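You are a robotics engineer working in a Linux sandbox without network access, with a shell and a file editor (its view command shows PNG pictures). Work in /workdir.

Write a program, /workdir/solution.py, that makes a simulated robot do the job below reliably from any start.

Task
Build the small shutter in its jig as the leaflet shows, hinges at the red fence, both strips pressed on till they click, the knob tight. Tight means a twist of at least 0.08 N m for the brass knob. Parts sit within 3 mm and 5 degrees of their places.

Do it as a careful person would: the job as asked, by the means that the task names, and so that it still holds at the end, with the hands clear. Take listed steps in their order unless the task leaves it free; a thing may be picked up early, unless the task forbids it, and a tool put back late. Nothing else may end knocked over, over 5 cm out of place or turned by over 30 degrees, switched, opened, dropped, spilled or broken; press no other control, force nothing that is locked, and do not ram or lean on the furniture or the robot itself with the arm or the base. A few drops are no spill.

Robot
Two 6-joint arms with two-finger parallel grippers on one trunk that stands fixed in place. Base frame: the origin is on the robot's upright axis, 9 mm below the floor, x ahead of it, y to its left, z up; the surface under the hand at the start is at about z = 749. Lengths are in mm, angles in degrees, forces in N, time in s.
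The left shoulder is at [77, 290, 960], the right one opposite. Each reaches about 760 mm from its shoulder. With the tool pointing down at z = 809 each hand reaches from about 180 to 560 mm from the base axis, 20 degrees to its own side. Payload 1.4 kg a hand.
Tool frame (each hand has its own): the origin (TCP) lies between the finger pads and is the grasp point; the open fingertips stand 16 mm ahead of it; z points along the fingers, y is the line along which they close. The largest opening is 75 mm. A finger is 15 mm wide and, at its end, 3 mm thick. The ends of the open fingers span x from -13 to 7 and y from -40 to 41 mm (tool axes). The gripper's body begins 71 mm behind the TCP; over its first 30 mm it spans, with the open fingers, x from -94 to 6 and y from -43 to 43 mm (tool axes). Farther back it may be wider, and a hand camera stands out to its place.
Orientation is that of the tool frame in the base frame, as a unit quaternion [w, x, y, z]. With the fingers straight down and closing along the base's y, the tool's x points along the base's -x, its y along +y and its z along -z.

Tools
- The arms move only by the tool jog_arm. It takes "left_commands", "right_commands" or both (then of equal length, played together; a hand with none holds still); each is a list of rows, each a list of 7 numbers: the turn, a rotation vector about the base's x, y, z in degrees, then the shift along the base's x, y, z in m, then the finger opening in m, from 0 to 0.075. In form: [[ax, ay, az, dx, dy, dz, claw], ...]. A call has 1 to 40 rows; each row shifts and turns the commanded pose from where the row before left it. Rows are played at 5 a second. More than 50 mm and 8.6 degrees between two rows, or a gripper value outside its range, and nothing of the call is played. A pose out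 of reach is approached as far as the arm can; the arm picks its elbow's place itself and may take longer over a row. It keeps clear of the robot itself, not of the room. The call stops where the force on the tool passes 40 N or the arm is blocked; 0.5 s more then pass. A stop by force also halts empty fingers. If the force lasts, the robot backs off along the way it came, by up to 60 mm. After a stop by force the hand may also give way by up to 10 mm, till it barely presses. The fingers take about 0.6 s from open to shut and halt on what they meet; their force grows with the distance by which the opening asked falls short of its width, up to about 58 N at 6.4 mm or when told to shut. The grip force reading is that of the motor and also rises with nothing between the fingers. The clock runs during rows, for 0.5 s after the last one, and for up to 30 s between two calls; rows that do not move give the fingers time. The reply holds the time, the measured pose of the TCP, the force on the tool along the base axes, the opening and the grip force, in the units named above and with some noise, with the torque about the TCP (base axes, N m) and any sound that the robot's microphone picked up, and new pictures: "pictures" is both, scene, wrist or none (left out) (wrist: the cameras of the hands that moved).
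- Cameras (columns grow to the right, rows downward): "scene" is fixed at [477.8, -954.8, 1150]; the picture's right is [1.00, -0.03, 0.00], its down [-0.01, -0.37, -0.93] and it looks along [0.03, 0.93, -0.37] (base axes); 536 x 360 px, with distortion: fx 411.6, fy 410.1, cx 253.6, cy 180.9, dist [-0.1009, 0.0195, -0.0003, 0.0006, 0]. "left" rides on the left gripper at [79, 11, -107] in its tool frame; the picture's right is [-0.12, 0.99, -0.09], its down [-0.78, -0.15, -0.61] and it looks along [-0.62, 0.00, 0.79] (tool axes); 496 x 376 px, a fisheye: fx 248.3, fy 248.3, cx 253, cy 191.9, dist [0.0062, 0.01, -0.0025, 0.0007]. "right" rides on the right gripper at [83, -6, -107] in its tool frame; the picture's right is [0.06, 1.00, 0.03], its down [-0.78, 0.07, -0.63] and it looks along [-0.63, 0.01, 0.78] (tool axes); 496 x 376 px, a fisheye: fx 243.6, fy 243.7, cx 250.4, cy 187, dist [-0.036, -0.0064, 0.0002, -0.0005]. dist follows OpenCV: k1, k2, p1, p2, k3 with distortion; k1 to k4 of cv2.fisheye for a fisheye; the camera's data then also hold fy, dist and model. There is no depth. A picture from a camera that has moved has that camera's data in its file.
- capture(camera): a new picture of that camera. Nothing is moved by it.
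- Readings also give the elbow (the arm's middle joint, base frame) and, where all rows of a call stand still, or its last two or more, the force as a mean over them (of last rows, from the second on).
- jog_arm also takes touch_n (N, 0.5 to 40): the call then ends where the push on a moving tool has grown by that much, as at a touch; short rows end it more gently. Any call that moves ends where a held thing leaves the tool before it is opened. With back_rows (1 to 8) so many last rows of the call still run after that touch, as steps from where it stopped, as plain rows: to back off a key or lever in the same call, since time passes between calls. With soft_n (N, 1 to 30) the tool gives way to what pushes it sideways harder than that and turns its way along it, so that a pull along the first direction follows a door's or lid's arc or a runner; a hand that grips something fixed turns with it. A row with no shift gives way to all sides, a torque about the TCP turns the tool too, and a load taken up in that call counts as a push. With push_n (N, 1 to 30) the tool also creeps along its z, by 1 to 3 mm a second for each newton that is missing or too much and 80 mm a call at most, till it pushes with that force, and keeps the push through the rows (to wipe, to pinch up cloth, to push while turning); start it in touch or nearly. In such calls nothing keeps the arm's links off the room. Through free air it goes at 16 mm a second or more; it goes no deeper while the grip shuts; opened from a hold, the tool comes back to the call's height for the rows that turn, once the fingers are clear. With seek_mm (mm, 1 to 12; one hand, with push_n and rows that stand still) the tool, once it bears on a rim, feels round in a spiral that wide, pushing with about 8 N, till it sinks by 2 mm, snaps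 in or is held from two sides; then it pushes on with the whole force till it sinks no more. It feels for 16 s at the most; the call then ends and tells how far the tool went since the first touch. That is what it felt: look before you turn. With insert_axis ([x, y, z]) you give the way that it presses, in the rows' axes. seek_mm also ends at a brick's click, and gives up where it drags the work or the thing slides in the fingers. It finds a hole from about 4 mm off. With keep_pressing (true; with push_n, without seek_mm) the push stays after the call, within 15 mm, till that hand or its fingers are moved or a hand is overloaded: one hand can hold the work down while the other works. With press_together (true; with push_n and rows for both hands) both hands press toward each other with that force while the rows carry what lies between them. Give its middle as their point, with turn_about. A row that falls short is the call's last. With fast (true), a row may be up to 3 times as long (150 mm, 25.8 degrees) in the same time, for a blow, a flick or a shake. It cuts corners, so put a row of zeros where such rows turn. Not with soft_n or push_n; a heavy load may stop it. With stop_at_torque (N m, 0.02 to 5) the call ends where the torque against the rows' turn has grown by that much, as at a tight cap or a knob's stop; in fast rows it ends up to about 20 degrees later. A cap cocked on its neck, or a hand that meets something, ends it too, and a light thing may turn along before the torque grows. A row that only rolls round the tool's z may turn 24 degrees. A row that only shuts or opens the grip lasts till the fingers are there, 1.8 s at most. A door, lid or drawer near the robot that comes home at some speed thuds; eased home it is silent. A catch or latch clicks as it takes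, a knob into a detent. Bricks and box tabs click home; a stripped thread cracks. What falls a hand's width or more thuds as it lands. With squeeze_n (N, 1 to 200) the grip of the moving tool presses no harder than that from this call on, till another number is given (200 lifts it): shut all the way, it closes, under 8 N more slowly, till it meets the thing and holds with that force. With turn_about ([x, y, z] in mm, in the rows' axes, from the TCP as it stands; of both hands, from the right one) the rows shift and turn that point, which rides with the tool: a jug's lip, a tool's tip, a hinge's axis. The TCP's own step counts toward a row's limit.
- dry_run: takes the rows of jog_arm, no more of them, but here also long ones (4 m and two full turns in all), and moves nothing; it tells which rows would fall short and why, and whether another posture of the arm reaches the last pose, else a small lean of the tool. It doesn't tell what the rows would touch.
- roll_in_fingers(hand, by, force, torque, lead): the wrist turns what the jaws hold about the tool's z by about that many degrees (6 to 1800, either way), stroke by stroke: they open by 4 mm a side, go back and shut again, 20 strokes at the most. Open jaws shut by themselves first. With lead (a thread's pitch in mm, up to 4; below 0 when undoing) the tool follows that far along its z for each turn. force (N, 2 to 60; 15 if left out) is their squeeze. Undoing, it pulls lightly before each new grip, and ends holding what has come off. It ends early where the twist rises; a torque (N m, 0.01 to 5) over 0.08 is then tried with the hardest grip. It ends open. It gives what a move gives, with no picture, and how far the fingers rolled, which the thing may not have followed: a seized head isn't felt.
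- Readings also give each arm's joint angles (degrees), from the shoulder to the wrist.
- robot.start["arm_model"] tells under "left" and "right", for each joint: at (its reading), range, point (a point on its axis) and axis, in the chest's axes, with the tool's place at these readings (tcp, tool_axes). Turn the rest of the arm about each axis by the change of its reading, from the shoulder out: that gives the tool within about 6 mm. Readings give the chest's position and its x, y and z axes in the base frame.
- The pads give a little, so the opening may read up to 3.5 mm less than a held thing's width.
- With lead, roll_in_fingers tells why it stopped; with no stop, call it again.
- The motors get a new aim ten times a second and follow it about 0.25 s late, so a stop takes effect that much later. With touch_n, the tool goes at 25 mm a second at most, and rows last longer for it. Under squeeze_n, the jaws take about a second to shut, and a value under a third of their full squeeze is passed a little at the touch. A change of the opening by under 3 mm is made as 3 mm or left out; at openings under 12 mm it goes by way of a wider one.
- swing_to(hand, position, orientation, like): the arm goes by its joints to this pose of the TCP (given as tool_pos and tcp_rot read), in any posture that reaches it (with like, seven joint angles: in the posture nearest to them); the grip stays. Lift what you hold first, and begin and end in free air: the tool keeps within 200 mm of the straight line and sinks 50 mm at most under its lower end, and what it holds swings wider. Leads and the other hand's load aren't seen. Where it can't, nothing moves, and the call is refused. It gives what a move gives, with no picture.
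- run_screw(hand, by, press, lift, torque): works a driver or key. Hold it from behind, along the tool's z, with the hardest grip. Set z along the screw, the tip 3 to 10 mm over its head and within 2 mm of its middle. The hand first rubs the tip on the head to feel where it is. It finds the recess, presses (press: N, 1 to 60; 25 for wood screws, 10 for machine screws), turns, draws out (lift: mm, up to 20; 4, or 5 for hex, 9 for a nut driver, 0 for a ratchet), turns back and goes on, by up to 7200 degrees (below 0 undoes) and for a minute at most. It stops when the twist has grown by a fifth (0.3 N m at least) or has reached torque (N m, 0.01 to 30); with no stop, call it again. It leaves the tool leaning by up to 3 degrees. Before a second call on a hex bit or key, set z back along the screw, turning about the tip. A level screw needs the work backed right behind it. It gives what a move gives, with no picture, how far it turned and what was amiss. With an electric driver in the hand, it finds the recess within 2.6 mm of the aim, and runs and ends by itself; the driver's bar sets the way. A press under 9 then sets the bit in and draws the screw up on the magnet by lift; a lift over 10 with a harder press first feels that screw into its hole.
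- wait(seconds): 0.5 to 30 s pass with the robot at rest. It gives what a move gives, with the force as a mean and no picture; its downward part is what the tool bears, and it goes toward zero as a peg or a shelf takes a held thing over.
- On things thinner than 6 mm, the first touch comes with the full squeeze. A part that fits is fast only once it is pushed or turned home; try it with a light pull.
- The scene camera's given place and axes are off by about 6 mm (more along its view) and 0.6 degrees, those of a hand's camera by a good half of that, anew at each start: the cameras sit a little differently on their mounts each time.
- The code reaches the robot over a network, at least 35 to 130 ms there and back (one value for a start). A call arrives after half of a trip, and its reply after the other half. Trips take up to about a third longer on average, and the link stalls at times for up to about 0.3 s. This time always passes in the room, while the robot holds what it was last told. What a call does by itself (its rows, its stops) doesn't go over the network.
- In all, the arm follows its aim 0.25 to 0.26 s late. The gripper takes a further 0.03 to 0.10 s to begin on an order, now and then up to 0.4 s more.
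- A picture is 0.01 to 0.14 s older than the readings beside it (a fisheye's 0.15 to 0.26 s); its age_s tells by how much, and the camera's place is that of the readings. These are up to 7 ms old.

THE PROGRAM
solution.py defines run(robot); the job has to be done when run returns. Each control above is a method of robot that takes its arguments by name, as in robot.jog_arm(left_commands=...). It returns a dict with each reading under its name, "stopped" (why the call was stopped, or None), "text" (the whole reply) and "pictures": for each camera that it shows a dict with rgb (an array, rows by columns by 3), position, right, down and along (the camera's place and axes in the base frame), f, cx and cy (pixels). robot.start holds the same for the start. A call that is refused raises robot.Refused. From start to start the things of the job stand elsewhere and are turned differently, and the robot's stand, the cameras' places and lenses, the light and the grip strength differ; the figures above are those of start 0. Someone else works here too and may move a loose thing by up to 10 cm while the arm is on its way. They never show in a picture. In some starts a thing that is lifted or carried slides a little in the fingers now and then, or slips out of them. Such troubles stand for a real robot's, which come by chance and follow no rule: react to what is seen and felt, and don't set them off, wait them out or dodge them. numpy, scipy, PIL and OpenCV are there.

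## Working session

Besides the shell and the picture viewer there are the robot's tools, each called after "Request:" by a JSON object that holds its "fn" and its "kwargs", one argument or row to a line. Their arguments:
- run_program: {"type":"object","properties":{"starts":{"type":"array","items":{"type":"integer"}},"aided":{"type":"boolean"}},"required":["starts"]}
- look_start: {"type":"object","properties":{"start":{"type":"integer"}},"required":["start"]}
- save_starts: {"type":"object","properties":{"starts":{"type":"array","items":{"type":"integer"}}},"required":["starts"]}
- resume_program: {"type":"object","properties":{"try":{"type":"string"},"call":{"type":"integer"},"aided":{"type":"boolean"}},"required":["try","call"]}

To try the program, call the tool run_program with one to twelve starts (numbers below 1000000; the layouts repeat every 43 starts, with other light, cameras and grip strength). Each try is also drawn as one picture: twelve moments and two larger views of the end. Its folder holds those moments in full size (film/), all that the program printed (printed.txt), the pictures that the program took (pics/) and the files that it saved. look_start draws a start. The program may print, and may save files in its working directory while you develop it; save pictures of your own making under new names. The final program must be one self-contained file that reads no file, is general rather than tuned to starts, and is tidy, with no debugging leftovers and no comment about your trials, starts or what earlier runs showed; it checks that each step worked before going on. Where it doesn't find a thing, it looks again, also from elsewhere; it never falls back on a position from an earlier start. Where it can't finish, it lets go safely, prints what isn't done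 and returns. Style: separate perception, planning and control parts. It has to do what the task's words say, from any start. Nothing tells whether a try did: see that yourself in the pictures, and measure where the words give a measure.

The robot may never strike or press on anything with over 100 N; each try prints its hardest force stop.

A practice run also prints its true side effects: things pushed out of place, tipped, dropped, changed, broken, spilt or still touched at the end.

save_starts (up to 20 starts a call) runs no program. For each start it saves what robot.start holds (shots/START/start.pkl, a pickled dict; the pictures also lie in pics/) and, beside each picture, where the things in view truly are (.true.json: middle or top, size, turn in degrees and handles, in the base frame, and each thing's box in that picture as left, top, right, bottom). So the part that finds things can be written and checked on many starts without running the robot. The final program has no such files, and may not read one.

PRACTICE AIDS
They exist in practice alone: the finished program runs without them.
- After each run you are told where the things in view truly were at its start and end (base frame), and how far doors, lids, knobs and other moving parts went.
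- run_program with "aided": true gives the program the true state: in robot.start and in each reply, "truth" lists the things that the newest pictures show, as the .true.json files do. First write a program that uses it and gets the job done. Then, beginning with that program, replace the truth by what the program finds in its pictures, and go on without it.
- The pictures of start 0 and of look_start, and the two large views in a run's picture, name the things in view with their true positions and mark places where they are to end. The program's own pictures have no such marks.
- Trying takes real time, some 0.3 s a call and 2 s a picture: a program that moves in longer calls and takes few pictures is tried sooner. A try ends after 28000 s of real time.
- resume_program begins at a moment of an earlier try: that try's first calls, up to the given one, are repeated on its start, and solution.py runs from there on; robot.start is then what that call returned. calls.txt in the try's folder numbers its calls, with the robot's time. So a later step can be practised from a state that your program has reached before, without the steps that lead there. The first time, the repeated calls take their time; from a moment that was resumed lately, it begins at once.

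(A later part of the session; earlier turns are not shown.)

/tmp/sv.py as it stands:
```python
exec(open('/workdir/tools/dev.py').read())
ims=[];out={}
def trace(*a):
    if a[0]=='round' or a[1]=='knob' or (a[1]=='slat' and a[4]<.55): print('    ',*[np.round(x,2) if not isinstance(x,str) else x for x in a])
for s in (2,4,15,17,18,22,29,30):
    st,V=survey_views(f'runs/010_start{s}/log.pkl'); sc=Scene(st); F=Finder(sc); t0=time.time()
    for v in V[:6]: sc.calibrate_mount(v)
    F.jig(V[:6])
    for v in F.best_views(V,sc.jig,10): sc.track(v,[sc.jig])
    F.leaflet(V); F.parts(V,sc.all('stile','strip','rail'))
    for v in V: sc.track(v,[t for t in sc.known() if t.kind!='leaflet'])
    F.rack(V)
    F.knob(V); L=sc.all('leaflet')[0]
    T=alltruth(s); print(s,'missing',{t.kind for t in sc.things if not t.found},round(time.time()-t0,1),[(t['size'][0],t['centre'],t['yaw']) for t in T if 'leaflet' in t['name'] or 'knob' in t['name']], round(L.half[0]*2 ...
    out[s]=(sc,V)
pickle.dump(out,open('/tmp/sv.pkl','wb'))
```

```bash
cd /workdir && cat src/d_planning.py src/f_control.py
```

```text
# ======================================================================================================================
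# Planning: free ways, places to look from, grasps, and how a part gets to its seat
# ======================================================================================================================

TRUNK = link_shape((-150, 135), (-410, 410), (300, 1040))
WALL = [link_shape((-1100, -655), (-600, 900), (0, 135)), link_shape((-1100, -740), (-600, 900), (0, 900))]
FINGERS_DOWN = turn('y', 180)


def posture(hand, inward, reach, height, tilt=0.0, lean=0.0, roll=0.0):
    """Joint angles that put the fingers, pointing about down, at polar coordinates around the arm's first axis."""
    swing = inward * (-1 if hand == 'left' else 1)
    return backward(hand, shift(*SHOULDER[hand][:2]) @ turn('z', swing) @ shift(reach, 0, height)
                    @ turn('y', 180 - tilt) @ turn('x', lean) @ turn('z', roll))


def between(hand, start, goal, stride, angle):
    """Postures on the straight way in joint space, without the start, at most this far apart."""
    places = forward(hand, np.linspace(start, goal, 9))[:, :3, 3]
    count = max(8 * norm(np.diff(places, axis=0)).max() / stride, np.abs(goal - start).sum() / angle / 1.6, 1)
    return list(np.linspace(start, goal, int(np.ceil(count)) + 1)[1:])


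class Body:
    """A shape at a pose, ready for distance tests."""

    def __init__(self, shape, pose, padding=0.0):
        self.shape, self.pose, self.back, self.padding = shape, pose, inv(pose), padding
        self.points = apply(pose, shape.points)
        self.low, self.high = self.points.min(0) - padding, self.points.max(0) + padding

    def room(self, other, enough):
        """The distance to another body, if that is less than enough."""
        if max((self.low - other.high).max(), (other.low - self.high).max()) > enough:
            return enough
        padding = self.padding + other.padding
        for one, two in ((self, other), (other, self)):
            points, reach = apply(two.back, one.points), max(enough + padding, 0)
            points = points[((points > two.shape.low - reach) & (points < two.shape.high + reach)).all(1)]
            if len(points):
                enough = min(enough, two.shape.distance(points).min() - padding)
        return enough


def padded_arm(tool, joints, gap, extra=0.0):
    bodies = tool.arm_bodies(tool.frames_at(joints), gap)
    return [Body(*body, padding + extra) for body, padding in zip(bodies, (0, 0, 4, 10, 10))]


class Space:
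    """What one arm, with the thing that it holds, has to keep clear of."""
    MARGIN = 16.0

    def __init__(self, scene, hand, without=(), alone=False):
        self.hand, self.tool, self.floor = hand, scene.tools[hand], scene.table.pose[2, 3]
        other = scene.tools[OTHER[hand]]
        things = [thing for thing in scene.known() if thing not in without]
        self.held = [thing for thing in things if thing.parent is self.tool]
        self.bodies = [Body(*thing.body(), 14 * (thing.kind == 'leaflet')) for thing in things if thing not in self.held]
        self.bodies.append(Body(TRUNK, shift(), -self.MARGIN))
        if scene.jig.found:
            self.bodies += [Body(shape, scene.jig.pose, -self.MARGIN) for shape in WALL]
        if not alone:
            self.bodies += padded_arm(other, other.joints, other.gap, 20)

    def room_for(self, bodies, enough, floor=True):
        if floor:
            enough = min(enough, *[body.low[2] - self.floor for body in bodies])
        for body, obstacle in itertools.product(bodies, self.bodies):
            enough = body.room(obstacle, enough)
        return enough

    def room(self, joints, gap=None, enough=MARGIN, floor=True):
        arm = padded_arm(self.tool, joints, self.tool.gap if gap is None else gap)
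        held = [Body(*thing.body(arm[2].pose @ thing.local)) for thing in self.held]
        return self.room_for(arm + held, min(enough, body_room(arm[2].pose) + self.MARGIN), floor)

    def route(self, goal, gap=None):
        """Postures that lead freely from where the arm is to the goal, or None."""
        start = self.tool.joints
        ends = [(forward(self.hand, end)[:3, 3], self.room(end, gap) - 3) for end in (start, goal)]

        def free(one, two):
            for joints in between(self.hand, one, two, 22, 7):
                place = forward(self.hand, joints)[:3, 3]
                needed = min(self.MARGIN, *[room + 0.2 * norm(place - end) for end, room in ends])
                if self.room(joints, gap, needed) < needed:
                    return False
            return True

        def withdrawn(joints, up, out=0):
            change = [out if self.hand == 'left' else -out, -up, 0, up, 0, 0]
            return np.clip(joints + change, JOINT_LOW + 3, JOINT_HIGH - 3)

        def tucked(joints):
            return np.r_[joints[0], 15, 82, 72, 0, joints[5]]

        middle = (start + goal) / 2
        for detour in ([], [withdrawn(middle, 6)], [withdrawn(middle, 14)], [withdrawn(start, 7), withdrawn(goal, 7)],
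                       [withdrawn(start, 3, 15), withdrawn(goal, 3, 15)], [tucked(middle)], [tucked(start), tucked(goal)]):
            stops = [start, *detour, goal]
            if all(map(free, stops, stops[1:])):
                return stops[1:]
        random, trees = np.random.default_rng(0), ([[start]], [[goal]])
        for k in range(300):
            tree, other = trees[k % 2], trees[1 - k % 2]
            branch = tree[random.integers(len(tree))]
            stop = withdrawn(random.normal(0.8 * branch[-1] + 0.2 * tucked(branch[-1]), [14, 8, 8, 12, 12, 20]), 0)
            if free(branch[-1], stop):
                tree.append(branch + [stop])
                nearest = min(other, key=lambda twig: norm(twig[-1] - stop))
                if free(stop, nearest[-1]):
                    return (tree[-1] + nearest[::-1])[::-1 if k % 2 else 1][1:]
        return None


class Lookout:
    """Chooses postures from which a hand's camera sees given points well."""

    def __init__(self, scene, hand):
        self.scene, self.hand = scene, hand
        drawn = np.random.default_rng(0).uniform([-60, 200, 800, -25, -25, -105], [85, 560, 1040, 35, 25, 105], (9000, 6))
        postures = posture(hand, *drawn.T)
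        self.postures = postures[joint_room(postures) > 5]
        mount = scene.cameras[hand].local
        self.cameras = forward(hand, self.postures) @ mount
        field = scene.lenses[hand].clear_field(scene.tools[hand].hand_bodies(inv(mount), OPEN))
        self.field = ((cv2.distanceTransform(field, cv2.DIST_L2, 3) - 6) / 30).clip(0, 1)

    def worth(self, cameras, points):
        """How well each of the cameras sees each of the points: about 1 from 300 mm straight above."""
        rays = points - cameras[:, None, :3, 3]
        clear = resample(self.field, self.scene.lenses[self.hand].project(rays @ cameras[:, :3, :3]), cv2.INTER_NEAREST)
        return clear * unit(rays)[..., 2] ** 2 * 300 / norm(rays).clip(170)

    def route(self, points, weights=1.0, unlike=(), others=()):
        """The way to the best free posture, or None.

        Its camera is away from the places in unlike, and it leaves room for the other arm's postures in others.
        """
        worth = self.worth(self.cameras, points) ** 0.5 * weights
        worth *= 1 - np.abs(self.postures - self.scene.tools[self.hand].joints).sum(1, keepdims=True) / 2000
        for place in unlike:
            worth *= (norm(self.cameras[:, None, :3, 3] - place) / 90).clip(0.5, 1)
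        space, other = Space(self.scene, self.hand), self.scene.tools[OTHER[self.hand]]
        for joints in others:
            space.bodies += padded_arm(other, joints, other.gap, 20)
        free = []
        for k in np.argsort(-worth.sum(1))[:min(1500, np.count_nonzero(worth.sum(1)))]:
            if len(free) < 25 and space.room(self.postures[k], OPEN, 35) >= 35:
                eye = self.cameras[k, :3, 3]
                for shape, pose in other.bodies():
                    hidden, along = shape.cast(apply(inv(pose), eye), (points - eye) @ pose[:3, :3])[:2]
                    worth[k, hidden[along < 1]] = 0
                free.append(k)
        routes = (space.route(self.postures[k], OPEN) for k in sorted(free, key=lambda k: -worth[k].sum())[:4])
        return next(filter(None, routes), None)


# ======================================================================================================================
# Control: moving soft arms with sticky joints
# ======================================================================================================================

LAG = np.array([0.3, 0.85, 0.5, 0.25, 0.38, 0.36])
SHAKE = LAG * [1, 1, -1, 1, 1, 1]
STIFFNESS = np.radians([80, 80, 80, 11, 11, 11])
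FULL_SQUEEZE = 200
FADING = np.linspace(1.8, 0.6, 8) * (-1) ** np.arange(8)


class Trouble(Exception):
    """A step didn't work out; the job looks again and tries anew."""


class Lost(Trouble):
    """A thing isn't where it was believed to be."""

    def __init__(self, thing):
        super().__init__("the %s isn't where it should be" % thing.kind)
        self.thing = thing


class Arm:
    """Moves one arm. Its aim is the posture that it would come to rest in if its joints had no friction."""

    def __init__(self, robot, scene, hand):
        self.robot, self.scene, self.hand, self.tool = robot, scene, hand, scene.tools[hand]
        self.aim, self.opening, self.reply, self.heard = self.tool.joints, OPEN, robot.start, ''

    def take(self, reply):
        self.reply = reply
        self.heard += str(reply.get('heard', ''))
        for hand, tool in self.scene.tools.items():
            tool.follow(read_joints(hand, reply), reply[hand + '_finger_gap'])

    def rows(self, postures):
        """Rows for jog_arm that lead through the postures, each with the posture that it ends in."""
        rows, last = [], self.aim
        for joints in postures:
            before, after = forward(self.hand, last), forward(self.hand, joints)
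            step = np.r_[to_twist(after @ inv(before))[3:], (after - before)[:3, 3] / 1000]
            parts = int(max(norm(step[:3]) / 8.3, norm(step[3:]) / 0.048)) + 1
            row = [*map(float, step / parts), float(self.opening / 1000)]
            rows += [(row, reached) for reached in np.linspace(last, joints, parts + 1)[1:]]
            last = joints
        return rows

    def play(self, postures, opening=None, **options):
        """Commands the postures one after the other. Tells whether the arm went through them all."""
        self.opening = self.opening if opening is None else min(opening, OPEN)
        rows = self.rows(postures)
        for first in range(0, len(rows), 40):
            commands, reached = zip(*rows[first:first + 40])
            self.take(self.robot.jog_arm(**{self.hand + '_commands': list(commands)}, **options))
            self.aim = reached[-1]
            if self.reply['stopped'] or any('out of reach' in key for key in self.reply):
                trace('stopped', self.hand, self.reply['stopped'], {k: v for k, v in self.reply.items() if 'reach' in k})
                self.aim = self.tool.joints
                return False
        return True

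    def travel(self, route, opening=None):
        """Follows a route through free air and waits till the arm is at rest."""
        if route is None:
            raise Trouble('no free way for the %s arm' % self.hand)
        stops = [self.aim, *route]
        postures = [joints for pair in zip(stops, stops[1:]) for joints in between(self.hand, *pair, 32, 7)]
        if not self.play(postures + postures[-1:] * 2, opening):
            raise Trouble('the %s arm was stopped on its way' % self.hand)
        self.aim = np.clip(self.aim, self.tool.joints - LAG - 1.2, self.tool.joints + LAG + 1.2)

    def shake(self, goal, opening=None):
        """Moves to a posture and shakes the joints loose there with a fading to and fro."""
        shaken = [goal + SHAKE * share for share in FADING]
        if not self.play(between(self.hand, self.aim, goal, 12, 5) + shaken + [goal], opening):
            raise Trouble('the %s arm met something' % self.hand)

    def settle(self, pose, sideways=1.0, upward=3.0, opening=None):
        """Brings the tool to a pose in free air, within the tolerances if it can, and learns from what it misses by."""
        goal = self.reaching(pose)
        wanted = forward(self.hand, goal)
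        for gain in (0.45, 0.35, 0.3, 0.3):
            self.shake(goal, opening)
            self.aim = goal + gain * (self.tool.joints - goal)
            reached = forward(self.hand, self.tool.joints)
            off, turned = (reached - wanted)[:3, 3], to_twist(reached @ inv(wanted))[5]
            trace('settle', self.hand, goal[2].round(), off, turned)
            if norm([*off[:2], 2 * turned]) < sideways and abs(off[2]) < upward:
                return

    def reaching(self, pose, slack=2.5):
        joints = self.tool.joints_for(pose)
        if joint_room(joints) < -slack:
            raise Trouble('out of reach of the %s arm' % self.hand)
        return joints

    def strain(self, joints, force):
        """How far past a posture the joints have to be told to go for the fingertips to press with a force in N."""
        frames = joint_frames(self.hand, joints)
        rates = (adjoint(shift(*-apply(frames[6], [0, 0, FINGERTIP]))) @ joint_twists(frames))[:3]
        return np.degrees(rates.T @ force) / 1000 / STIFFNESS

    def glide(self, *poses, stride=3.0, force=(0, 0, 0)):
        """Moves the tool straight through the poses, its joints kept loose and commanded ahead of their lag."""
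        postures, last = [], self.tool.joints
        for start, pose in zip((self.tool.pose, *poses), poses):
            way, goal = to_twist(inv(start) @ pose), self.reaching(pose)
            count = int(max(norm(way[:3]), 2 * norm(way[3:])) / stride) + 2
            ahead, last = LAG * np.clip((goal - last) / 0.25, -1, 1), goal
            postures += [self.reaching(start @ from_twist(way * share), 6) + 0.5 * ahead
                         for share in np.sin(np.linspace(0, np.pi / 2, count + 1)[1:]) ** 2]
        postures = [joints + 0.7 * SHAKE * (-1) ** k for k, joints in enumerate(postures + [last + 0.3 * ahead] * 2)]
        return self.play([joints + self.strain(joints, force) for joints in postures + [last]])

    def bear(self, joints, forces):
        """Presses at a posture with one force after the other, the joints kept loose. Gives the tool's place."""
        ahead = LAG * np.clip(self.strain(joints, [0, 0, -10]), -1, 1) * [0, 1, 1, 0, 0, 0]
        shakes = np.outer([*(-1) ** np.arange(len(forces) - 1), 0], SHAKE)
        self.play([joints + (ahead + shake) / 2 + self.strain(joints, force) for shake, force in zip(shakes, forces)])
        return self.tool.pose[:3, 3]

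    def feel_in(self, pose, rows=74):
        """Bears down lightly at a pose while a growing sideways force goes round, so that a peg finds its hole.

        Tells whether the tool is then held from both sides.
        """
        joints, down = self.reaching(pose), np.array([0, 0, -3.0])
        across = 2.4 * turn('z', joints[0])[:3, 1]
        around = turn('z', 57 * np.arange(-rows, 0))[:, :3, :3] @ np.linspace(across / 8 + 0.4 * down, across + down, rows)[..., None]
        ends = self.bear(joints, [*around[..., 0], *[down + across] * 6]), self.bear(joints, [down, *[down - across] * 6])
        middle = self.bear(joints, [down] * 5)
        trace('felt', joints[2].round(), norm(np.subtract(*ends)[:2]), *[end - pose[:3, 3] for end in (*ends, middle)])
        return norm(np.subtract(*ends)[:2]) < 10 and norm((middle - pose[:3, 3])[:2]) < 7

    def rise(self, height):
        """Lifts the tool straight up, and also inward where the arm is too short for that."""
        inward = unit((SHOULDER[self.hand] - self.tool.pose[:3, 3]) * [1, 1, 0])
        for pose in shift(*np.outer(inward, [0, 10, 25, 50, -15])) @ shift(z=height) @ self.tool.pose:
            if joint_room(self.tool.joints_for(pose)) > min(joint_room(self.tool.joints) - 1, 0):
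                return self.glide(pose, stride=8)

    def push(self, force, rows=4):
        """Leans on what the hand or its load touches with a force in N, and lets up again. Gives the force read."""
        rest = self.tool.joints
        strain, rising = self.strain(rest, force), np.linspace(0, 1, int(norm(force) / 3) + 2)[1:]
        self.play([rest + strain * share for share in rising] + [rest + strain + SHAKE * (-1) ** k for k in range(rows)]
                  + [rest + strain])
        felt = np.array(self.reply[self.hand + '_contact_force'])
        trace('pushed', force, felt, self.tool.joints - rest)
        self.play(list(np.linspace(self.aim, self.tool.joints, len(rising) // 2 + 2)[1:]))
        return felt

    def twist(self, poses):
        """Turns what the hand holds through the poses, bearing down lightly. Gives the torque read against the turn."""
        if not self.play([joints + self.strain(joints, [0, 0, -2]) for joints in map(self.reaching, poses)]):
            raise Trouble('the %s arm met something' % self.hand)
        return self.reply[self.hand + '_wrist_torque'][2]

    def grip(self, opening, squeeze=FULL_SQUEEZE):
        self.play([self.aim] * (2 if squeeze == FULL_SQUEEZE else 5), opening, squeeze_n=squeeze)
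        return self.tool.gap

    def look(self):
        tools = self.scene.tools.items()
        return View(self.hand, self.robot.capture(camera=self.hand)['pictures'][self.hand],
                    {hand: tool.joints for hand, tool in tools}, {hand: tool.gap for hand, tool in tools})
```

```bash
cd /workdir && cat src/e_transfer.py; cat tools/sv.py tools/ed.py tools/devhooks.py
```

```text
def symmetries(kind):
    """The turns in its own frame after which a part looks the same."""
    if kind == 'knob':
        return turn('z', np.arange(0, 360, 15))
    return np.array([np.eye(4), turn('z', 180), turn('x', 180), turn('y', 180)])[:1 if 'stile' in kind else 4]


def rolled(half, lean):
    """How a bar of this half size moves in its own frame as it is rolled over a lower edge."""
    y, z = np.sign(lean) * (2.5 - half[1]), 2.5 - half[2]
    return shift(0, y, z) @ turn('x', lean) @ shift(0, -y, -z)


def upper_face(pose):
    """The quarter turns about its length that bring a part's z nearest to straight up."""
    return turn('x', -90 * round(np.degrees(np.arctan2(pose[2, 1], pose[2, 2])) / 90))


def level_frame(pose):
    """A frame at a pose whose z points up and whose x lies under the pose's own."""
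    return shift(*pose[:3, 3]) @ turn('z', np.degrees(np.arctan2(pose[1, 0], pose[0, 0])))


class Seat:
    """A part's place in the jig. The part goes in against its own z and is guided over the given depth.

    It may come in rolled about its length by one of the leans, and then falls level when it is let go.
    """
    HOVER = 7.0

    def __init__(self, scene, name, kind, pose, depth, leans=(0,)):
        self.scene, self.name, self.kind, self.depth, self.leans = scene, name, kind, depth, np.array(leans)
        self.nominal, self.thing, self.fast = shift(z=JIG_FLOOR) @ pose, None, False

    @property
    def local(self):
        return shift(*self.nominal[:3, 3] * (self.scene.scale - 1)) @ self.nominal

    @property
    def pose(self):
        return self.scene.jig.pose @ self.local

    @property
    def resting(self):
        """The part's pose in the jig; the knob stands higher till it is screwed down."""
        return self.local @ shift(z=KNOB_THREAD * (self.kind == 'knob' and not self.fast))

    @property
    def pegged(self):
        return self.kind.endswith(('rail', 'strip', 'knob'))

    @property
    def done(self):
        return bool(self.thing) and (self.fast or not self.kind.endswith(('strip', 'knob')))

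    def way_in(self, lean):
        """The part's poses against the seat, from where it is lined up to where it is let go."""
        leaning = rolled(SHAPES[self.kind].half, lean)
        if self.kind != 'slat':
            return [shift(z=self.depth + self.HOVER) @ leaning, inv(self.local) @ self.resting @ leaning]
        last = 13 + abs(lean) / 4
        one_end_first = (3.5, 42, -5), (3.5, 29, -5), (-4.5, 28, -5), (-4.5, last + 1, -2), (0, last, 0)
        return [turn('x', SLOT_LEAN - SLAT_LEAN) @ shift(x, 0, z) @ leaning @ turn('y', pitch)
                for x, z, pitch in one_end_first]


def leaflet_steps(scene):
    """The seats of each step of the leaflet: stiles, rails, right-hand slats, left-hand slats, strips, knob."""
    across, slat_height, sides = turn('z', 90), 16.1, np.linspace(-1, 1, 7)
    slat_xs = SLOT_MOUTHS[::-1] - (STILE_TOP - slat_height) * np.tan(np.radians(SLOT_LEAN))
    return [
        [Seat(scene, kind, kind, shift(0, y, STILE_TOP / 2), JIG_RIM - JIG_FLOOR, 9 * sides)
         for kind, y in (('hinged stile', STILE_Y), ('studded stile', -STILE_Y))],
        [Seat(scene, side + ' cross rail', 'cross rail', shift(x, 0, LAP_TOP + 7.55) @ across, DOWEL_TOP - LAP_TOP)
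         for side, x in (('right', DOWEL_X), ('left', -DOWEL_X))],
        *[[Seat(scene, 'slat %d from the right' % (k + 1), 'slat', shift(x, 0, slat_height) @ turn('y', SLAT_LEAN) @ across,
                28, range(-28, 5, 4))] for k, x in enumerate(slat_xs)],
        [Seat(scene, kind, kind, shift(0, y, STILE_TOP + 3.5), top - STILE_TOP, 7.5 * sides)
         for kind, y, top in (('two-hole strip', STILE_Y, DOWEL_TOP), ('three-hole strip', -STILE_Y, STUD_TOP))],
        [Seat(scene, 'knob', 'knob', shift(0, -STILE_Y, STILE_TOP + 20), STUD_TOP - STILE_TOP - 7)],
    ]


class Grasps:
    """The ways to hold a thing: tool poses in its frame, the direction of each back from the thing, and their cost."""
    TILTS = (-30, -20, -10, 0, 10, 20, 30, 38, 44)

    def __init__(self, thing):
        half = thing.half
        if thing.kind == 'knob':
            grid = [0], np.arange(0, 360, 7.5), self.TILTS + (47, 50, 51, 52), [0]
        else:
            grid = (0, 90, 180, 270), (0, 180), self.TILTS, np.array([0, .15, -.15, .3, -.3, .5, -.5, .74, -.74, .85, -.85])
        face, heading, self.tilt, self.along = (values.ravel() for values in np.meshgrid(*grid))
        on_side = face % 180 > 0
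        self.width, height = 2 * np.where(on_side, half[2], half[1]), 2 * np.where(on_side, half[1], half[2])
        self.depth = np.interp(height, (5, 7, 15, 28, 30), (4.3, 6.5, 11.5, 15, 16.5))
        tip = height / 2 - self.depth + 5.7 * np.abs(np.sin(np.radians(self.tilt)))
        self.pose = (turn('x', face) @ shift(self.along * half[0], 0, tip) @ turn('z', heading)
                     @ turn('y', 180 - self.tilt) @ shift(z=-FINGERTIP))
        if thing.kind == 'knob':
            past = np.interp(self.tilt, (50, 52), (7, 2))
            self.pose = shift(z=half[2] - 5) @ turn('z', heading) @ turn('y', 180 - self.tilt) @ shift(z=past - FINGERTIP)
        self.way = turn('x', face)[:, :3, 2]
        self.cost = (self.tilt / 25) ** 2 + (self.along / (0.25 if 'stile' in thing.kind else 0.6)) ** 2
        self.cost[np.abs(self.along) * half[0] > 120] = np.inf

    def adopt(self, grasp):
        """Replaces the grasp that is most like the given one by it, and tells its number."""
        number = (norm((self.pose - grasp).swapaxes(1, 2)) @ [30, 90, 30, 1]).argmin()
        self.pose[number], self.cost[number] = grasp, 0
        return number


class Hold:
    """One hand's grasp of a thing at one pose, with the opening at which the fingers come and go."""

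    def __init__(self, hand, pose, grasps, number, rise, which=0):
        self.hand, self.pose, self.rise, self.which = hand, pose, rise, which
        self.grasp, self.way = grasps.pose[number], grasps.way[number]
        self.width, self.depth, self.opening = grasps.width[number], grasps.depth[number], grasps.width[number] + 22

    def tool(self, pose, back=0.0):
        """The tool's pose, this far back from the grasp, if the thing has the given pose."""
        return pose @ shift(*self.way * back) @ self.grasp


def posture_cost(tool, poses):
    """Grows as the joints near their limits and the elbow comes straight."""
    joints = tool.roughly_for(poses)
    room, straight = np.fmin(joint_room(joints), body_room(poses) / 3), (58 - joints[..., 2]).clip(0)
    cost = 7 / room.clip(3.5, 25) + (straight / 13) ** 2 + 3 * (straight - 24).clip(0)
    return np.where((room > 3.5) & (straight < 30), cost, np.inf)


def cheapest(costs):
    """The index of the least of the costs, or None if all are endless."""
    index = np.unravel_index(np.argmin(costs), np.shape(costs))
    return index if np.isfinite(np.asarray(costs)[index]) else None


class Station:
    """What it costs one hand to hold a thing at some poses by each grasp. Room is tested only when asked for."""

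    def __init__(self, scene, hand, thing, grasps, poses, rise, costs, approaches=()):
        self.hand, self.thing, self.grasps, self.poses, self.rise, self.holds = hand, thing, grasps, poses, rise, {}
        self.space = Space(scene, hand, [thing], alone=True)
        ways = np.einsum('pij,nj->pni', poses[:, :3, :3], grasps.way)
        self.cost = np.where(ways[..., 2] > 0.65, costs, np.inf)
        which, number = np.nonzero(np.isfinite(self.cost))
        low = poses[which] @ grasps.pose[number]
        passed = [low, shift(*ways[which, number].T * rise) @ low] + [on[which] @ grasps.pose[number] for on in approaches]
        self.cost[which, number] += np.max([posture_cost(self.space.tool, tools) for tools in passed], 0)

    def tested(self, number, which=None):
        """The hold if its room was tested before; else it is tested now, which may raise its cost."""
        which = self.cost[:, number].argmin() if which is None else which
        if (which, number) in self.holds:
            return self.holds[which, number]
        hold = self.holds[which, number] = Hold(self.hand, self.poses[which], self.grasps, number, self.rise, which)
        tool, costs = self.space.tool, {}
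        joints = tool.joints_for(hold.tool(hold.pose))
        for play in (11, 7, 4):
            room = self.space.room(joints, hold.width + 2 * play, 5, floor=False)
            costs[play] = 2 / play + 2 / room if room > 1 else np.inf
            if room >= 5:
                break
        play = min(costs, key=costs.get)
        hold.opening = hold.width + 2 * play
        if self.thing.kind == 'knob' and room > -5:
            costs[play] = min(costs[play], 15 - room)
        part, palm = Body(*self.thing.body(hold.pose)), Body(tool.palm, hold.tool(hold.pose))
        fingers = [Body(*finger) for x in (-3, 3)
                   for finger in tool.hand_bodies(hold.tool(hold.pose @ shift(x)), hold.width + 4)[:2]]
        clear = (palm.room(part, 6) >= 6 and palm.low[2] > self.space.floor + 8
                 and all(finger.room(part, 1) > 0 for finger in fingers))
        self.cost[which, number] += costs[play] - 0.58 if clear else np.inf
        return None


class Transfer:
    """Plans the next move that takes a thing toward its seat.

    A move has a hold to take the thing with and one to put it with. If it doesn't end in the seat, it ends on a
    stopover, from where another grasp goes on. A move may pass the thing from hand to hand on its way.
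    """
    RISE, DETOUR_COST, FAR_COST = 32.0, 4.0, 40.0
    TAKING_LEAN = {'stile': 15, 'rail': 12, 'strip': 5, 'slat': 0, 'knob': 0}

    def __init__(self, scene, thing, seat, misses=0):
        self.scene, self.thing, self.seat, self.grasps = scene, thing, seat, Grasps(thing)
        self.grasps.cost += scene.random.uniform(0, min(misses, 4) / 2, len(self.grasps.cost))
        self.takes = self.in_hand() if thing.held else self.at_rest()
        alike, grasps = symmetries(thing.kind), self.grasps
        ways = [seat.way_in(lean) for lean in seat.leans]
        costs = 2 * (seat.leans / np.abs(seat.leans).max(initial=1)).repeat(len(alike))[:, None] ** 2
        costs = costs + grasps.cost + (grasps.along / (0.25 if thing.kind == 'three-hole strip' else 0.4)) ** 2
        costs[:, (grasps.tilt != 0) & (thing.kind == 'knob')] = np.inf
        *approaches, poses = [np.vstack([seat.pose @ step @ alike for step in steps]) for steps in zip(*ways)]
        self.puts = self.stations(poses, 22, [costs] * 2, approaches)

    def stations(self, poses, rise, costs, approaches=()):
        return [Station(self.scene, hand, self.thing, self.grasps, poses, rise, cost, approaches)
                for hand, cost in zip(HANDS, costs)]

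    def at_rest(self):
        """A lying part can be taken by fingers that lean a little; it rolls up to them as they shut."""
        thing, face = self.thing, upper_face(self.thing.pose)
        most = self.TAKING_LEAN[thing.kind.split()[-1]]
        shares = np.linspace(-1, 1, 7) if most else np.zeros(1)
        poses = thing.pose @ face @ rolled(np.abs(thing.half @ face[:3, :3]), most * shares) @ inv(face)
        return self.stations(poses, self.RISE, [self.grasps.cost + 3 * shares[:, None] ** 2] * 2)

    def in_hand(self):
        thing = self.thing
        number, stations = self.grasps.adopt(inv(thing.local)), self.stations(thing.pose[None], 0, [np.inf] * 2)
        station = stations[HANDS.index(thing.parent.hand)]
        station.cost[0, number], station.holds[0, number] = 0, Hold(station.hand, thing.pose, self.grasps, number, 0)
        return stations

    def best(self, regrasp=False):
        moves = [None if regrasp else self.direct()]
        detours = [self.hand_to_hand, self.by_stopover][::1 if self.thing.kind == 'slat' else -1]
        for detour, too_dear in zip(detours, (self.DETOUR_COST + 3, self.FAR_COST)):
            if all(move.cost > too_dear for move in filter(None, moves)):
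                moves.append(detour())
        return min(filter(None, moves), key=lambda move: move.cost, default=None)

    def move(self, cost, take, put, passing=None, seated=True):
        return SimpleNamespace(thing=self.thing, seat=self.seat, cost=cost, take=take, put=put, passing=passing, seated=seated)

    def direct(self):
        while True:
            costs = np.array([take.cost.min(0) + put.cost.min(0) for take, put in zip(self.takes, self.puts)])
            if not cheapest(costs):
                return None
            side, number = cheapest(costs)
            take, put = self.takes[side].tested(number), self.puts[side].tested(number)
            if take and put:
                return self.move(costs.min(), take, put)

    def stopovers(self):
        """Poses in which the thing would lie free on the bench among the kit, or across the empty jig."""
        scene, thing = self.scene, self.thing
        others = [other for other in scene.known() if other is not thing]
        back, cell = inv(scene.jig.pose), 4.0

        def cells(points):
            return np.int32(points[..., :2] / cell + 250).clip(0, 499)

        free = np.zeros((500, 500), np.uint8)
        cv2.fillConvexPoly(free, cv2.convexHull(cells(scene.bench)), 1)
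        for other in others:
            cv2.fillConvexPoly(free, cv2.convexHull(cells(apply(back @ other.body()[1], other.shape.points))), 0)
        x, y, heading = (values.ravel() for values in np.meshgrid(
            np.arange(-500, 501, 20), np.arange(-160, 300, 20), np.arange(0, 360, 15)))
        flat = inv(upper_face(thing.pose))
        spots = shift(x, y, np.abs(flat[2, :3]) @ thing.half) @ turn('z', heading)
        spine = (spots @ shift(np.linspace(-1, 1, 13) * (thing.half[0] - 10))[:, None])[..., :3, 3]
        room = cv2.distanceTransform(free, cv2.DIST_L2, 5).T[tuple(cells(spine).T)].min(1) * cell
        poses = spots[room > 30] @ flat
        if thing.half[0] > 130 and all(other.parent is not scene.jig or other.kind in FITTINGS for other in others):
            across = (np.abs(x) <= 80) & (y == 0) & (np.abs(heading % 180 - 90) <= 30)
            on_rim = shift(z=JIG_RIM * scene.scale) @ spots[across] @ flat
            space = Space(scene, HANDS[0], [thing, scene.jig], alone=True)
            clear = [space.room_for([Body(*thing.body(scene.jig.pose @ pose))], 12) >= 12 for pose in on_rim]
            poses = np.vstack([poses, on_rim[clear]])
        return scene.jig.pose @ poses[np.random.default_rng(0).permutation(len(poses))[:1500]]

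    def by_stopover(self):
        poses = self.stopovers()
        if not len(poses):
            return None
        downs = self.stations(poses, self.RISE, [np.where(take.cost.min(0) < np.inf, 0, np.inf) for take in self.takes])
        ups = self.stations(poses, self.RISE + 12, [np.where(put.cost.min(0) < np.inf, 0, np.inf) for put in self.puts])
        unlike = (poses[:, None] - self.seat.pose @ symmetries(self.thing.kind)).swapaxes(2, 3)
< truncated lines 279-291 >
...holds += [ups[side].tested(number, which), self.puts[side].tested(number)]
            if all(holds):
                return self.move(costs.min() + self.DETOUR_COST, *holds[:2], seated=False)

    def hand_to_hand(self):
        grasps, meeting = self.grasps, Meeting(self.scene, self.thing, self.grasps)
        apart = np.abs(grasps.along[:, None] - grasps.along) * self.thing.half[0]
        fitting = np.where((apart > 48) & (grasps.way @ grasps.way.T < 0.5), self.DETOUR_COST, np.inf)
        pairs = np.array([fitting, fitting])
        for _ in range(600):
            costs = pairs + [take.cost.min(0)[:, None] + put.cost.min(0) for take, put in zip(self.takes, self.puts[::-1])]
            if not cheapest(costs):
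                break
            side, first, second = cheapest(costs)
            take, put = self.takes[side].tested(first), self.puts[1 - side].tested(second)
            if take and put:
                passing = meeting.holds((take.hand, first), (put.hand, second))
                if passing:
                    return self.move(costs.min(), take, put, passing)
                pairs[side, first, second] = np.inf
        return None


class Meeting:
    """Finds poses in the air at which both hands can hold a thing."""
    APPROACH = 45.0

    def __init__(self, scene, thing, grasps):
        self.scene, self.grasps, self.costs, random = scene, grasps, {}, np.random.default_rng(0)
        self.poses = scene.table.pose @ shift(*random.uniform((260, -130, 110), (470, 130, 260), (20000, 3)).T)
        self.poses[:, :3, :3] = Rotation.from_quat(random.normal(size=(len(self.poses), 4))).as_matrix()
        self.spaces = {hand: Space(scene, hand, [thing], alone=True) for hand in HANDS}
        self.thing = thing

    def cost(self, hand, number):
        if (hand, number) not in self.costs:
            grasps = [shift(*self.grasps.way[number] * back) @ self.grasps.pose[number] for back in (0, self.APPROACH)]
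            self.costs[hand, number] = sum(posture_cost(self.scene.tools[hand], self.poses @ grasp) for grasp in grasps)
        return self.costs[hand, number]

    def holds(self, *sides):
        """Holds for two sides, each a hand and the number of its grasp, or None."""
        tools, grasps = [self.scene.tools[hand] for hand, _ in sides], self.grasps
        hands = [[Body(*body) for body in tool.hand_bodies(grasps.pose[number], grasps.width[number] + 22)]
                 for tool, (_, number) in zip(tools, sides)]
        if any(one.room(two, 32) < 32 for one, two in itertools.product(*hands)):
            return None
        costs = sum(self.cost(*side) for side in sides) + self.poses[:, 2, 3] / 300
        for pose in self.poses[np.argsort(costs)[:min(20, np.isfinite(costs).sum())]]:
            holds = [Hold(hand, pose, self.grasps, number, self.APPROACH) for hand, number in sides]
            arms = [padded_arm(tool, tool.joints_for(hold.tool(pose)), hold.opening) for tool, hold in zip(tools, holds)]
            if (all(one.room(two, 32) >= 32 for one, two in itertools.product(*arms))
                    and all(self.spaces[hold.hand].room_for(arm + [Body(*self.thing.body(pose))], 30) >= 30
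                            for hold, arm in zip(holds, arms))):
                return holds
        return None


def plan_drag(scene, thing, count=50000):
    """For a part beyond grasping: a hand, its pose against the part with the fingertips hooked behind it, and a pull.

    The part swerves as it is pulled off its middle, and more so if it has to pivot about something in its way.
    """
    hand, level = min(HANDS, key=lambda hand: norm(thing.pose[:3, 3] - SHOULDER[hand])), level_frame(thing.pose)
    space, part, away = Space(scene, hand, [thing], alone=True), Body(*thing.body()), level[:3, 3] - SHOULDER[hand]
    side, along, heading, tilt, roll, course, pivoting = scene.random.uniform(
        (0, -0.7, -30, 30, -100, -35, -1.3), (4, 0.7, 30, 68, 100, 35, 1.3), (count, 7)).T
    length = np.geomspace(25, 140, count)
    sides = level @ turn('z', 90 * np.floor(side))
    halves = thing.half @ np.abs(inv(thing.pose) @ sides)[:, :3, :3]
    along *= halves[:, 0] > 30
    tips = (sides @ shift(*(halves * np.c_[along, np.ones((count, 2))] + [0, 13, -8]).T))[:, :3, 3]
    tips[:, 2] = tips[:, 2].clip(space.floor + 3)
    tools = (shift(*tips.T) @ turn('z', np.degrees(np.arctan2(away[1], away[0])) + heading) @ turn('y', 180 - tilt)
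             @ turn('z', roll) @ shift(-5 * np.cos(np.radians(roll)), 0, -FINGERTIP))
    pulls, levers = -length[:, None] * (sides @ turn('z', course))[:, :3, 1], tips - level[:3, 3]
    swerve = np.degrees(np.cross(levers, pulls)[:, 2] / (thing.half[0] ** 2 / 2 + norm(levers) ** 2)) * (1 + pivoting.clip(0))

    def dragged(k, share=1.0):
        return shift(*(tips[k] + share * pulls[k]).T) @ turn('z', share * swerve[k]) @ shift(*-tips[k].T) @ thing.pose

    def remoteness(poses):
        """A part that points at the shoulder can be grasped farther out."""
        out = (poses[..., :3, 3] - SHOULDER[hand]) * [1, 1, 0]
        return norm(out) - 80 * np.abs((unit(out) * poses[..., :3, 0]).sum(-1))

    def free(k, margin):
        *fingers, palm = [Body(*body) for body in space.tool.hand_bodies(tools[k], 0)]
        return (palm.low[2] > space.floor + 14 and palm.room(part, 8) >= 8
                and all(finger.low[2] > space.floor and finger.room(part, 0) > -5 for finger in fingers)
                and all(space.room_for([Body(*thing.body(shift(z=1) @ dragged(k, share)))], 8, floor=False)
                        >= margin * share - 1
                        and space.room(space.tool.joints_for(shift(*share * pulls[k]) @ tools[k]), 0, 6, floor=False) >= 6
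                        for share in np.linspace(1, 0, 7)))

    left = remoteness(dragged(slice(None)))
    costs = sum(posture_cost(space.tool, shift(*pulls.T * share) @ shift(z=rise) @ tools)
                for share in (0, 1) for rise in (-8, 30))
    costs += left.clip(430) / 12 + tilt / 40 + (course / 30) ** 2 + (swerve / 25) ** 2 + 8 * pivoting.clip(0) ** 0.3
    costs[((tools[:, :3, 2] * sides[:, :3, 1]).sum(1) < -0.15) | (np.abs(course - swerve) > 40)
          | (left > remoteness(thing.pose) - 10)] = np.inf
    for margin, k in itertools.product((9, 1), np.argsort(costs)[:np.isfinite(costs).sum()]):
        if free(k, margin):
            trace('drag', hand, side[k], along[k], heading[k], tilt[k], roll[k], course[k], length[k], swerve[k])
            return SimpleNamespace(thing=thing, hand=hand, touch=inv(thing.pose) @ tools[k], pull=pulls[k], cost=costs[k],
                                   outcome=inv(thing.pose) @ dragged(k))
    return None


def plan_press(scene, seat, opening):
    """A hand and its pose against a strip's seat that puts the fingertips on the middle, astride the stud."""
    heading, tilt = (values.ravel() for values in np.meshgrid(np.arange(0, 360, 10), np.arange(-20, 45, 5)))
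    touches = shift(z=seat.thing.half[2]) @ turn('z', heading) @ turn('y', 180 - tilt) @ shift(z=-FINGERTIP)
    spaces = [Space(scene, hand, alone=True) for hand in HANDS]
    costs = np.array([sum(posture_cost(space.tool, seat.pose @ shift(z=rise) @ touches) for rise in (-20, 30))
                      + (tilt / 25) ** 2 for space in spaces])
    while cheapest(costs):
        side, number = cheapest(costs)
        space = spaces[side]
        if space.room(space.tool.joints_for(seat.pose @ shift(z=20) @ touches[number]), opening) > 8:
            return space.hand, touches[number]
        costs[side, number] = np.inf
    return None


def plan_stroke(scene, seat, opening):
    """The hand that can turn the knob farthest clockwise in one go, and its poses against the seat on the way."""
    grasps = Grasps(seat.thing)
    around = shift(z=KNOB_THREAD / 2) @ turn('z', np.arange(0, -720, -7.5)) @ grasps.pose[grasps.tilt == 0][0]
    strokes = []
    for hand in HANDS:
        space, stroke = Space(scene, hand, [seat.thing], alone=True), []
        for grasp, cost in zip(around, posture_cost(space.tool, seat.pose @ around)):
            free = cost < np.inf and space.room(space.tool.joints_for(seat.pose @ grasp), opening, 8) >= 8
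            stroke = stroke + [grasp] if free else []
            strokes.append((hand, stroke))
    return max(strokes, key=lambda option: len(option[1]))
"""sv.py runs...: replays the survey on recorded views and checks it against the truth"""
exec(open('/workdir/tools/dev.py').read())
if os.environ.get('T'):
    def trace(*a): print(*['%.2f'%x if isinstance(x,float) else x for x in a])
def replay(name):
    R=Run(name); last=max(int(l.split('|')[0]) for l in open(R.dir+'/trace.txt') if '!survey' in l); V=R.views(1,last); sc=Scene(R.start)
    class S(Survey):
        def look_from(s,hand,route):
            if V: s.views.append(V.pop(0)); sc.enter(s.views[-1])
            return True
        def cover(s,points,wanted,most):
            for _ in range(most): s.look_from(0,0)
    s=S(sc,None,R.start); s.find_kit(); return R,sc,s,last
def check(R,sc,s,last):
    T={}
    for c in R.calls[:last]:
        for t in c[2].get('truth',[]): T[(t['name'],tuple(t['centre'][:2]))]=t
    A=[];B=[];bad=[];size=0;K=[]
    for t in sc.known():
        c=[x for x in T.values() if x['name'].endswith(t.kind) and t.kind not in FITTINGS]
        if not c: continue
        mid=apply(t.body()[1],(t.shape.low+t.shape.high)/2); x=min(c,key=lambda x:norm(x['centre']-mid)); K.append(t.kind); A.append(mid); B.append(x['centre'])
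        if 'stile' in t.kind:
            size=x['size'][0]/310
            if abs((yaw(t.pose)-x['yaw']+180)%360-180)>20: bad.append('FLIP '+t.kind)
    A=np.array(A);B=np.array(B); r=Rotation.align_vectors(B-B.mean(0),A-A.mean(0))[0]; e=norm(r.apply(A-A.mean(0))-B+B.mean(0))
    M={}; bad+=[(k,a.round()) for k,a,x in zip(K,A,e) if x>max(6,.6*e.max())]
    for v in s.views:
        sv=sc.save()
        for t,m in sc.track(v,[t for t in sc.known() if t.kind not in FITTINGS[1:]]).items(): M[t.kind]=M.get(t.kind,Match())+m
        sc.restore(sv)
    return 'err %.1f/%.1f dz %.1f scale %+.3f+-%.3f'%(e.mean(),e.max(),(A-B).mean(0)[2],sc.scale-size,sc.doubt[0,0]**.5),' '.join('%s %d'%(k[:3],100*m.share) for k,m in M.items()),bad,[t.kind for t in sc.things if not t.found]
if __name__=='__main__':
  for name in sys.argv[1:]:
    t0=time.process_time(); R,sc,s,last=replay(name); t1=time.process_time()-t0
    print(name[4:],len(s.views),'%.0fs'%t1,*check(R,sc,s,last),flush=True)
    pickle.dump(dict(start=R.start,scene=sc),open(f'/workdir/data/scene_{int(name.split("start")[1])%43}.pkl','wb'))
import glob
def sub(f,a,b,n=1):
    p=glob.glob(f'/workdir/src/{f}_*.py')[0]; s=open(p).read(); assert s.count(a)>=1,('missing',a[:60]); assert n!=1 or s.count(a)==1,('multi',a[:60]); open(p,'w').write(s.replace(a,b))
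def span(f,a,z,b):
    p=glob.glob(f'/workdir/src/{f}_*.py')[0]; s=open(p).read(); assert s.count(a)==1,('count',s.count(a),a); i=s.index(a); j=s.index(z,i+len(a)) if z else len(s); open(p,'w').write(s[:i]+b+s[j:])


# ---- dev only
import pickle as _pk, time as _time, traceback as _tb
np.set_printoptions(precision=2, suppress=True, linewidth=200)
_LOG = SimpleNamespace(lines=[], calls=[], shots=[], snaps={}, scene=None, t=0)
def _fmt(x):
    if isinstance(x, (float, np.floating)): return '%.2f' % x
    return str(x)
def trace(*a):
    s = '%d|%.0f ' % (len(_LOG.calls), _LOG.t) + ' '.join(map(_fmt, a))
    _LOG.lines.append(s)
    if str(a[0]).startswith('!!') or a[0] == '!crash': print(s)
def snap(sc):
    ix = {id(n): k for k, n in enumerate(sc.nodes)}
    nodes = []
    for n in sc.nodes:
        d = {k: v for k, v in vars(n).items() if k not in ('scene', 'parent', 'shape', 'cache', 'block', 'seat', 'palm')}
        d['parent'] = ix.get(id(n.parent)); nodes.append(d)
    return dict(bench=sc.bench, scale=sc.scale, doubt=sc.doubt.astype(np.float32), nodes=nodes, leaflet=sc.all('leaflet')[0].shape.half[0], grey=dict(sc.grey))
class _Rec:
    def __init__(s, robot): s._r = robot; s.start = robot.start; s.Refused = robot.Refused
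    def __getattr__(s, name):
        def call(**kw):
            if _LOG.calls and (_LOG.calls[-1][0] == 'capture' or name == 'capture'): _LOG.snaps[len(_LOG.calls)] = snap(_LOG.scene)
            r = getattr(s._r, name)(**kw)
            _LOG.t = r.get('time_s', _LOG.t)
            _LOG.calls.append((name, kw, {k: v for k, v in r.items() if k != 'pictures'}))
            odd = {k: v for k, v in r.items() if not k.startswith(('left_', 'right_', 'chest', 'time_s', 'text', 'pictures', 'truth')) and v and 'allow a turn' not in k}
            if odd: trace('!reply', name, odd)
            if name == 'capture' and _LOG.scene is not None:
                _LOG.shots.append((len(_LOG.calls), kw['camera'], _LOG.snaps.get(len(_LOG.calls) - 1) or snap(_LOG.scene)))
            return r
        return call
_scene_init = Scene.__init__
def _init(self, start):
    _scene_init(self, start); _LOG.scene = self; _LOG.start = start
Scene.__init__ = _init
_run = run
def run(robot):
    t0 = _time.process_time()
    try:
        _run(_Rec(robot))
    except Exception:
        trace('!crash', ' '.join(_tb.format_exc().strip().split('\n')[-1:])[:200]); open('crash.txt','w').write(_tb.format_exc())
    finally:
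        print('calls', len(_LOG.calls), 'pics', len(_LOG.shots), 'cpu %.0f' % (_time.process_time() - t0))
        open('trace.txt', 'w').write('\n'.join(_LOG.lines) + '\n')
        _pk.dump(dict(start=_LOG.start, calls=_LOG.calls, shots=_LOG.shots, snaps=_LOG.snaps, end=snap(_LOG.scene)), open('log.pkl', 'wb'))

def revive(robot, name, call=None):
    d = _pk.load(open('/workdir/runs/%s/log.pkl' % name, 'rb')); sc = Scene(d['start'])
    d = d['end'] if call is None else d['snaps'][call] if 'snaps' in d else [x for x in d['shots'] if x[0] > call][0][2]
    sc.scale = d['scale']; sc.doubt = _grow(sc,d['doubt'].astype(float)); sc.grey = d['grey']
    for n, f in zip(sc.nodes, d['nodes']):
        vars(n).update(f); n.parent = None if f['parent'] is None else sc.nodes[f['parent']]
        if isinstance(n,Tool): n.local=np.pad(n.local,(0,21-len(n.local)))
    sc.all('leaflet')[0].shape = leaflet_shape(d['leaflet'])
    sc.bench = d.get('bench')
    if sc.bench is None: sc.mark_bench()
    arms = {hand: Arm(robot, sc, hand) for hand in HANDS}
    arms['left'].take(robot.start)
    for a in arms.values(): a.aim = a.tool.joints; a.opening = 0 if any(t.parent is a.tool for t in sc.things) else a.tool.gap
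    keep, sc.calibrate_mount = sc.calibrate_mount, lambda v: None
    robot.start = dict(robot.start, pictures=_pk.load(open('/workdir/runs/%s/log.pkl' % name, 'rb'))['start']['pictures'])
    survey = Survey(sc, arms, robot.start); survey.views = []; sc.calibrate_mount = keep
    return sc, arms, survey

def _grow(sc,P):
    if len(P)<len(sc.doubt):
        for t in sc.tools.values(): P=np.insert(np.insert(P,[t.block.stop-3]*3,0,0),[t.block.stop-3]*3,0,1)
    return P
```

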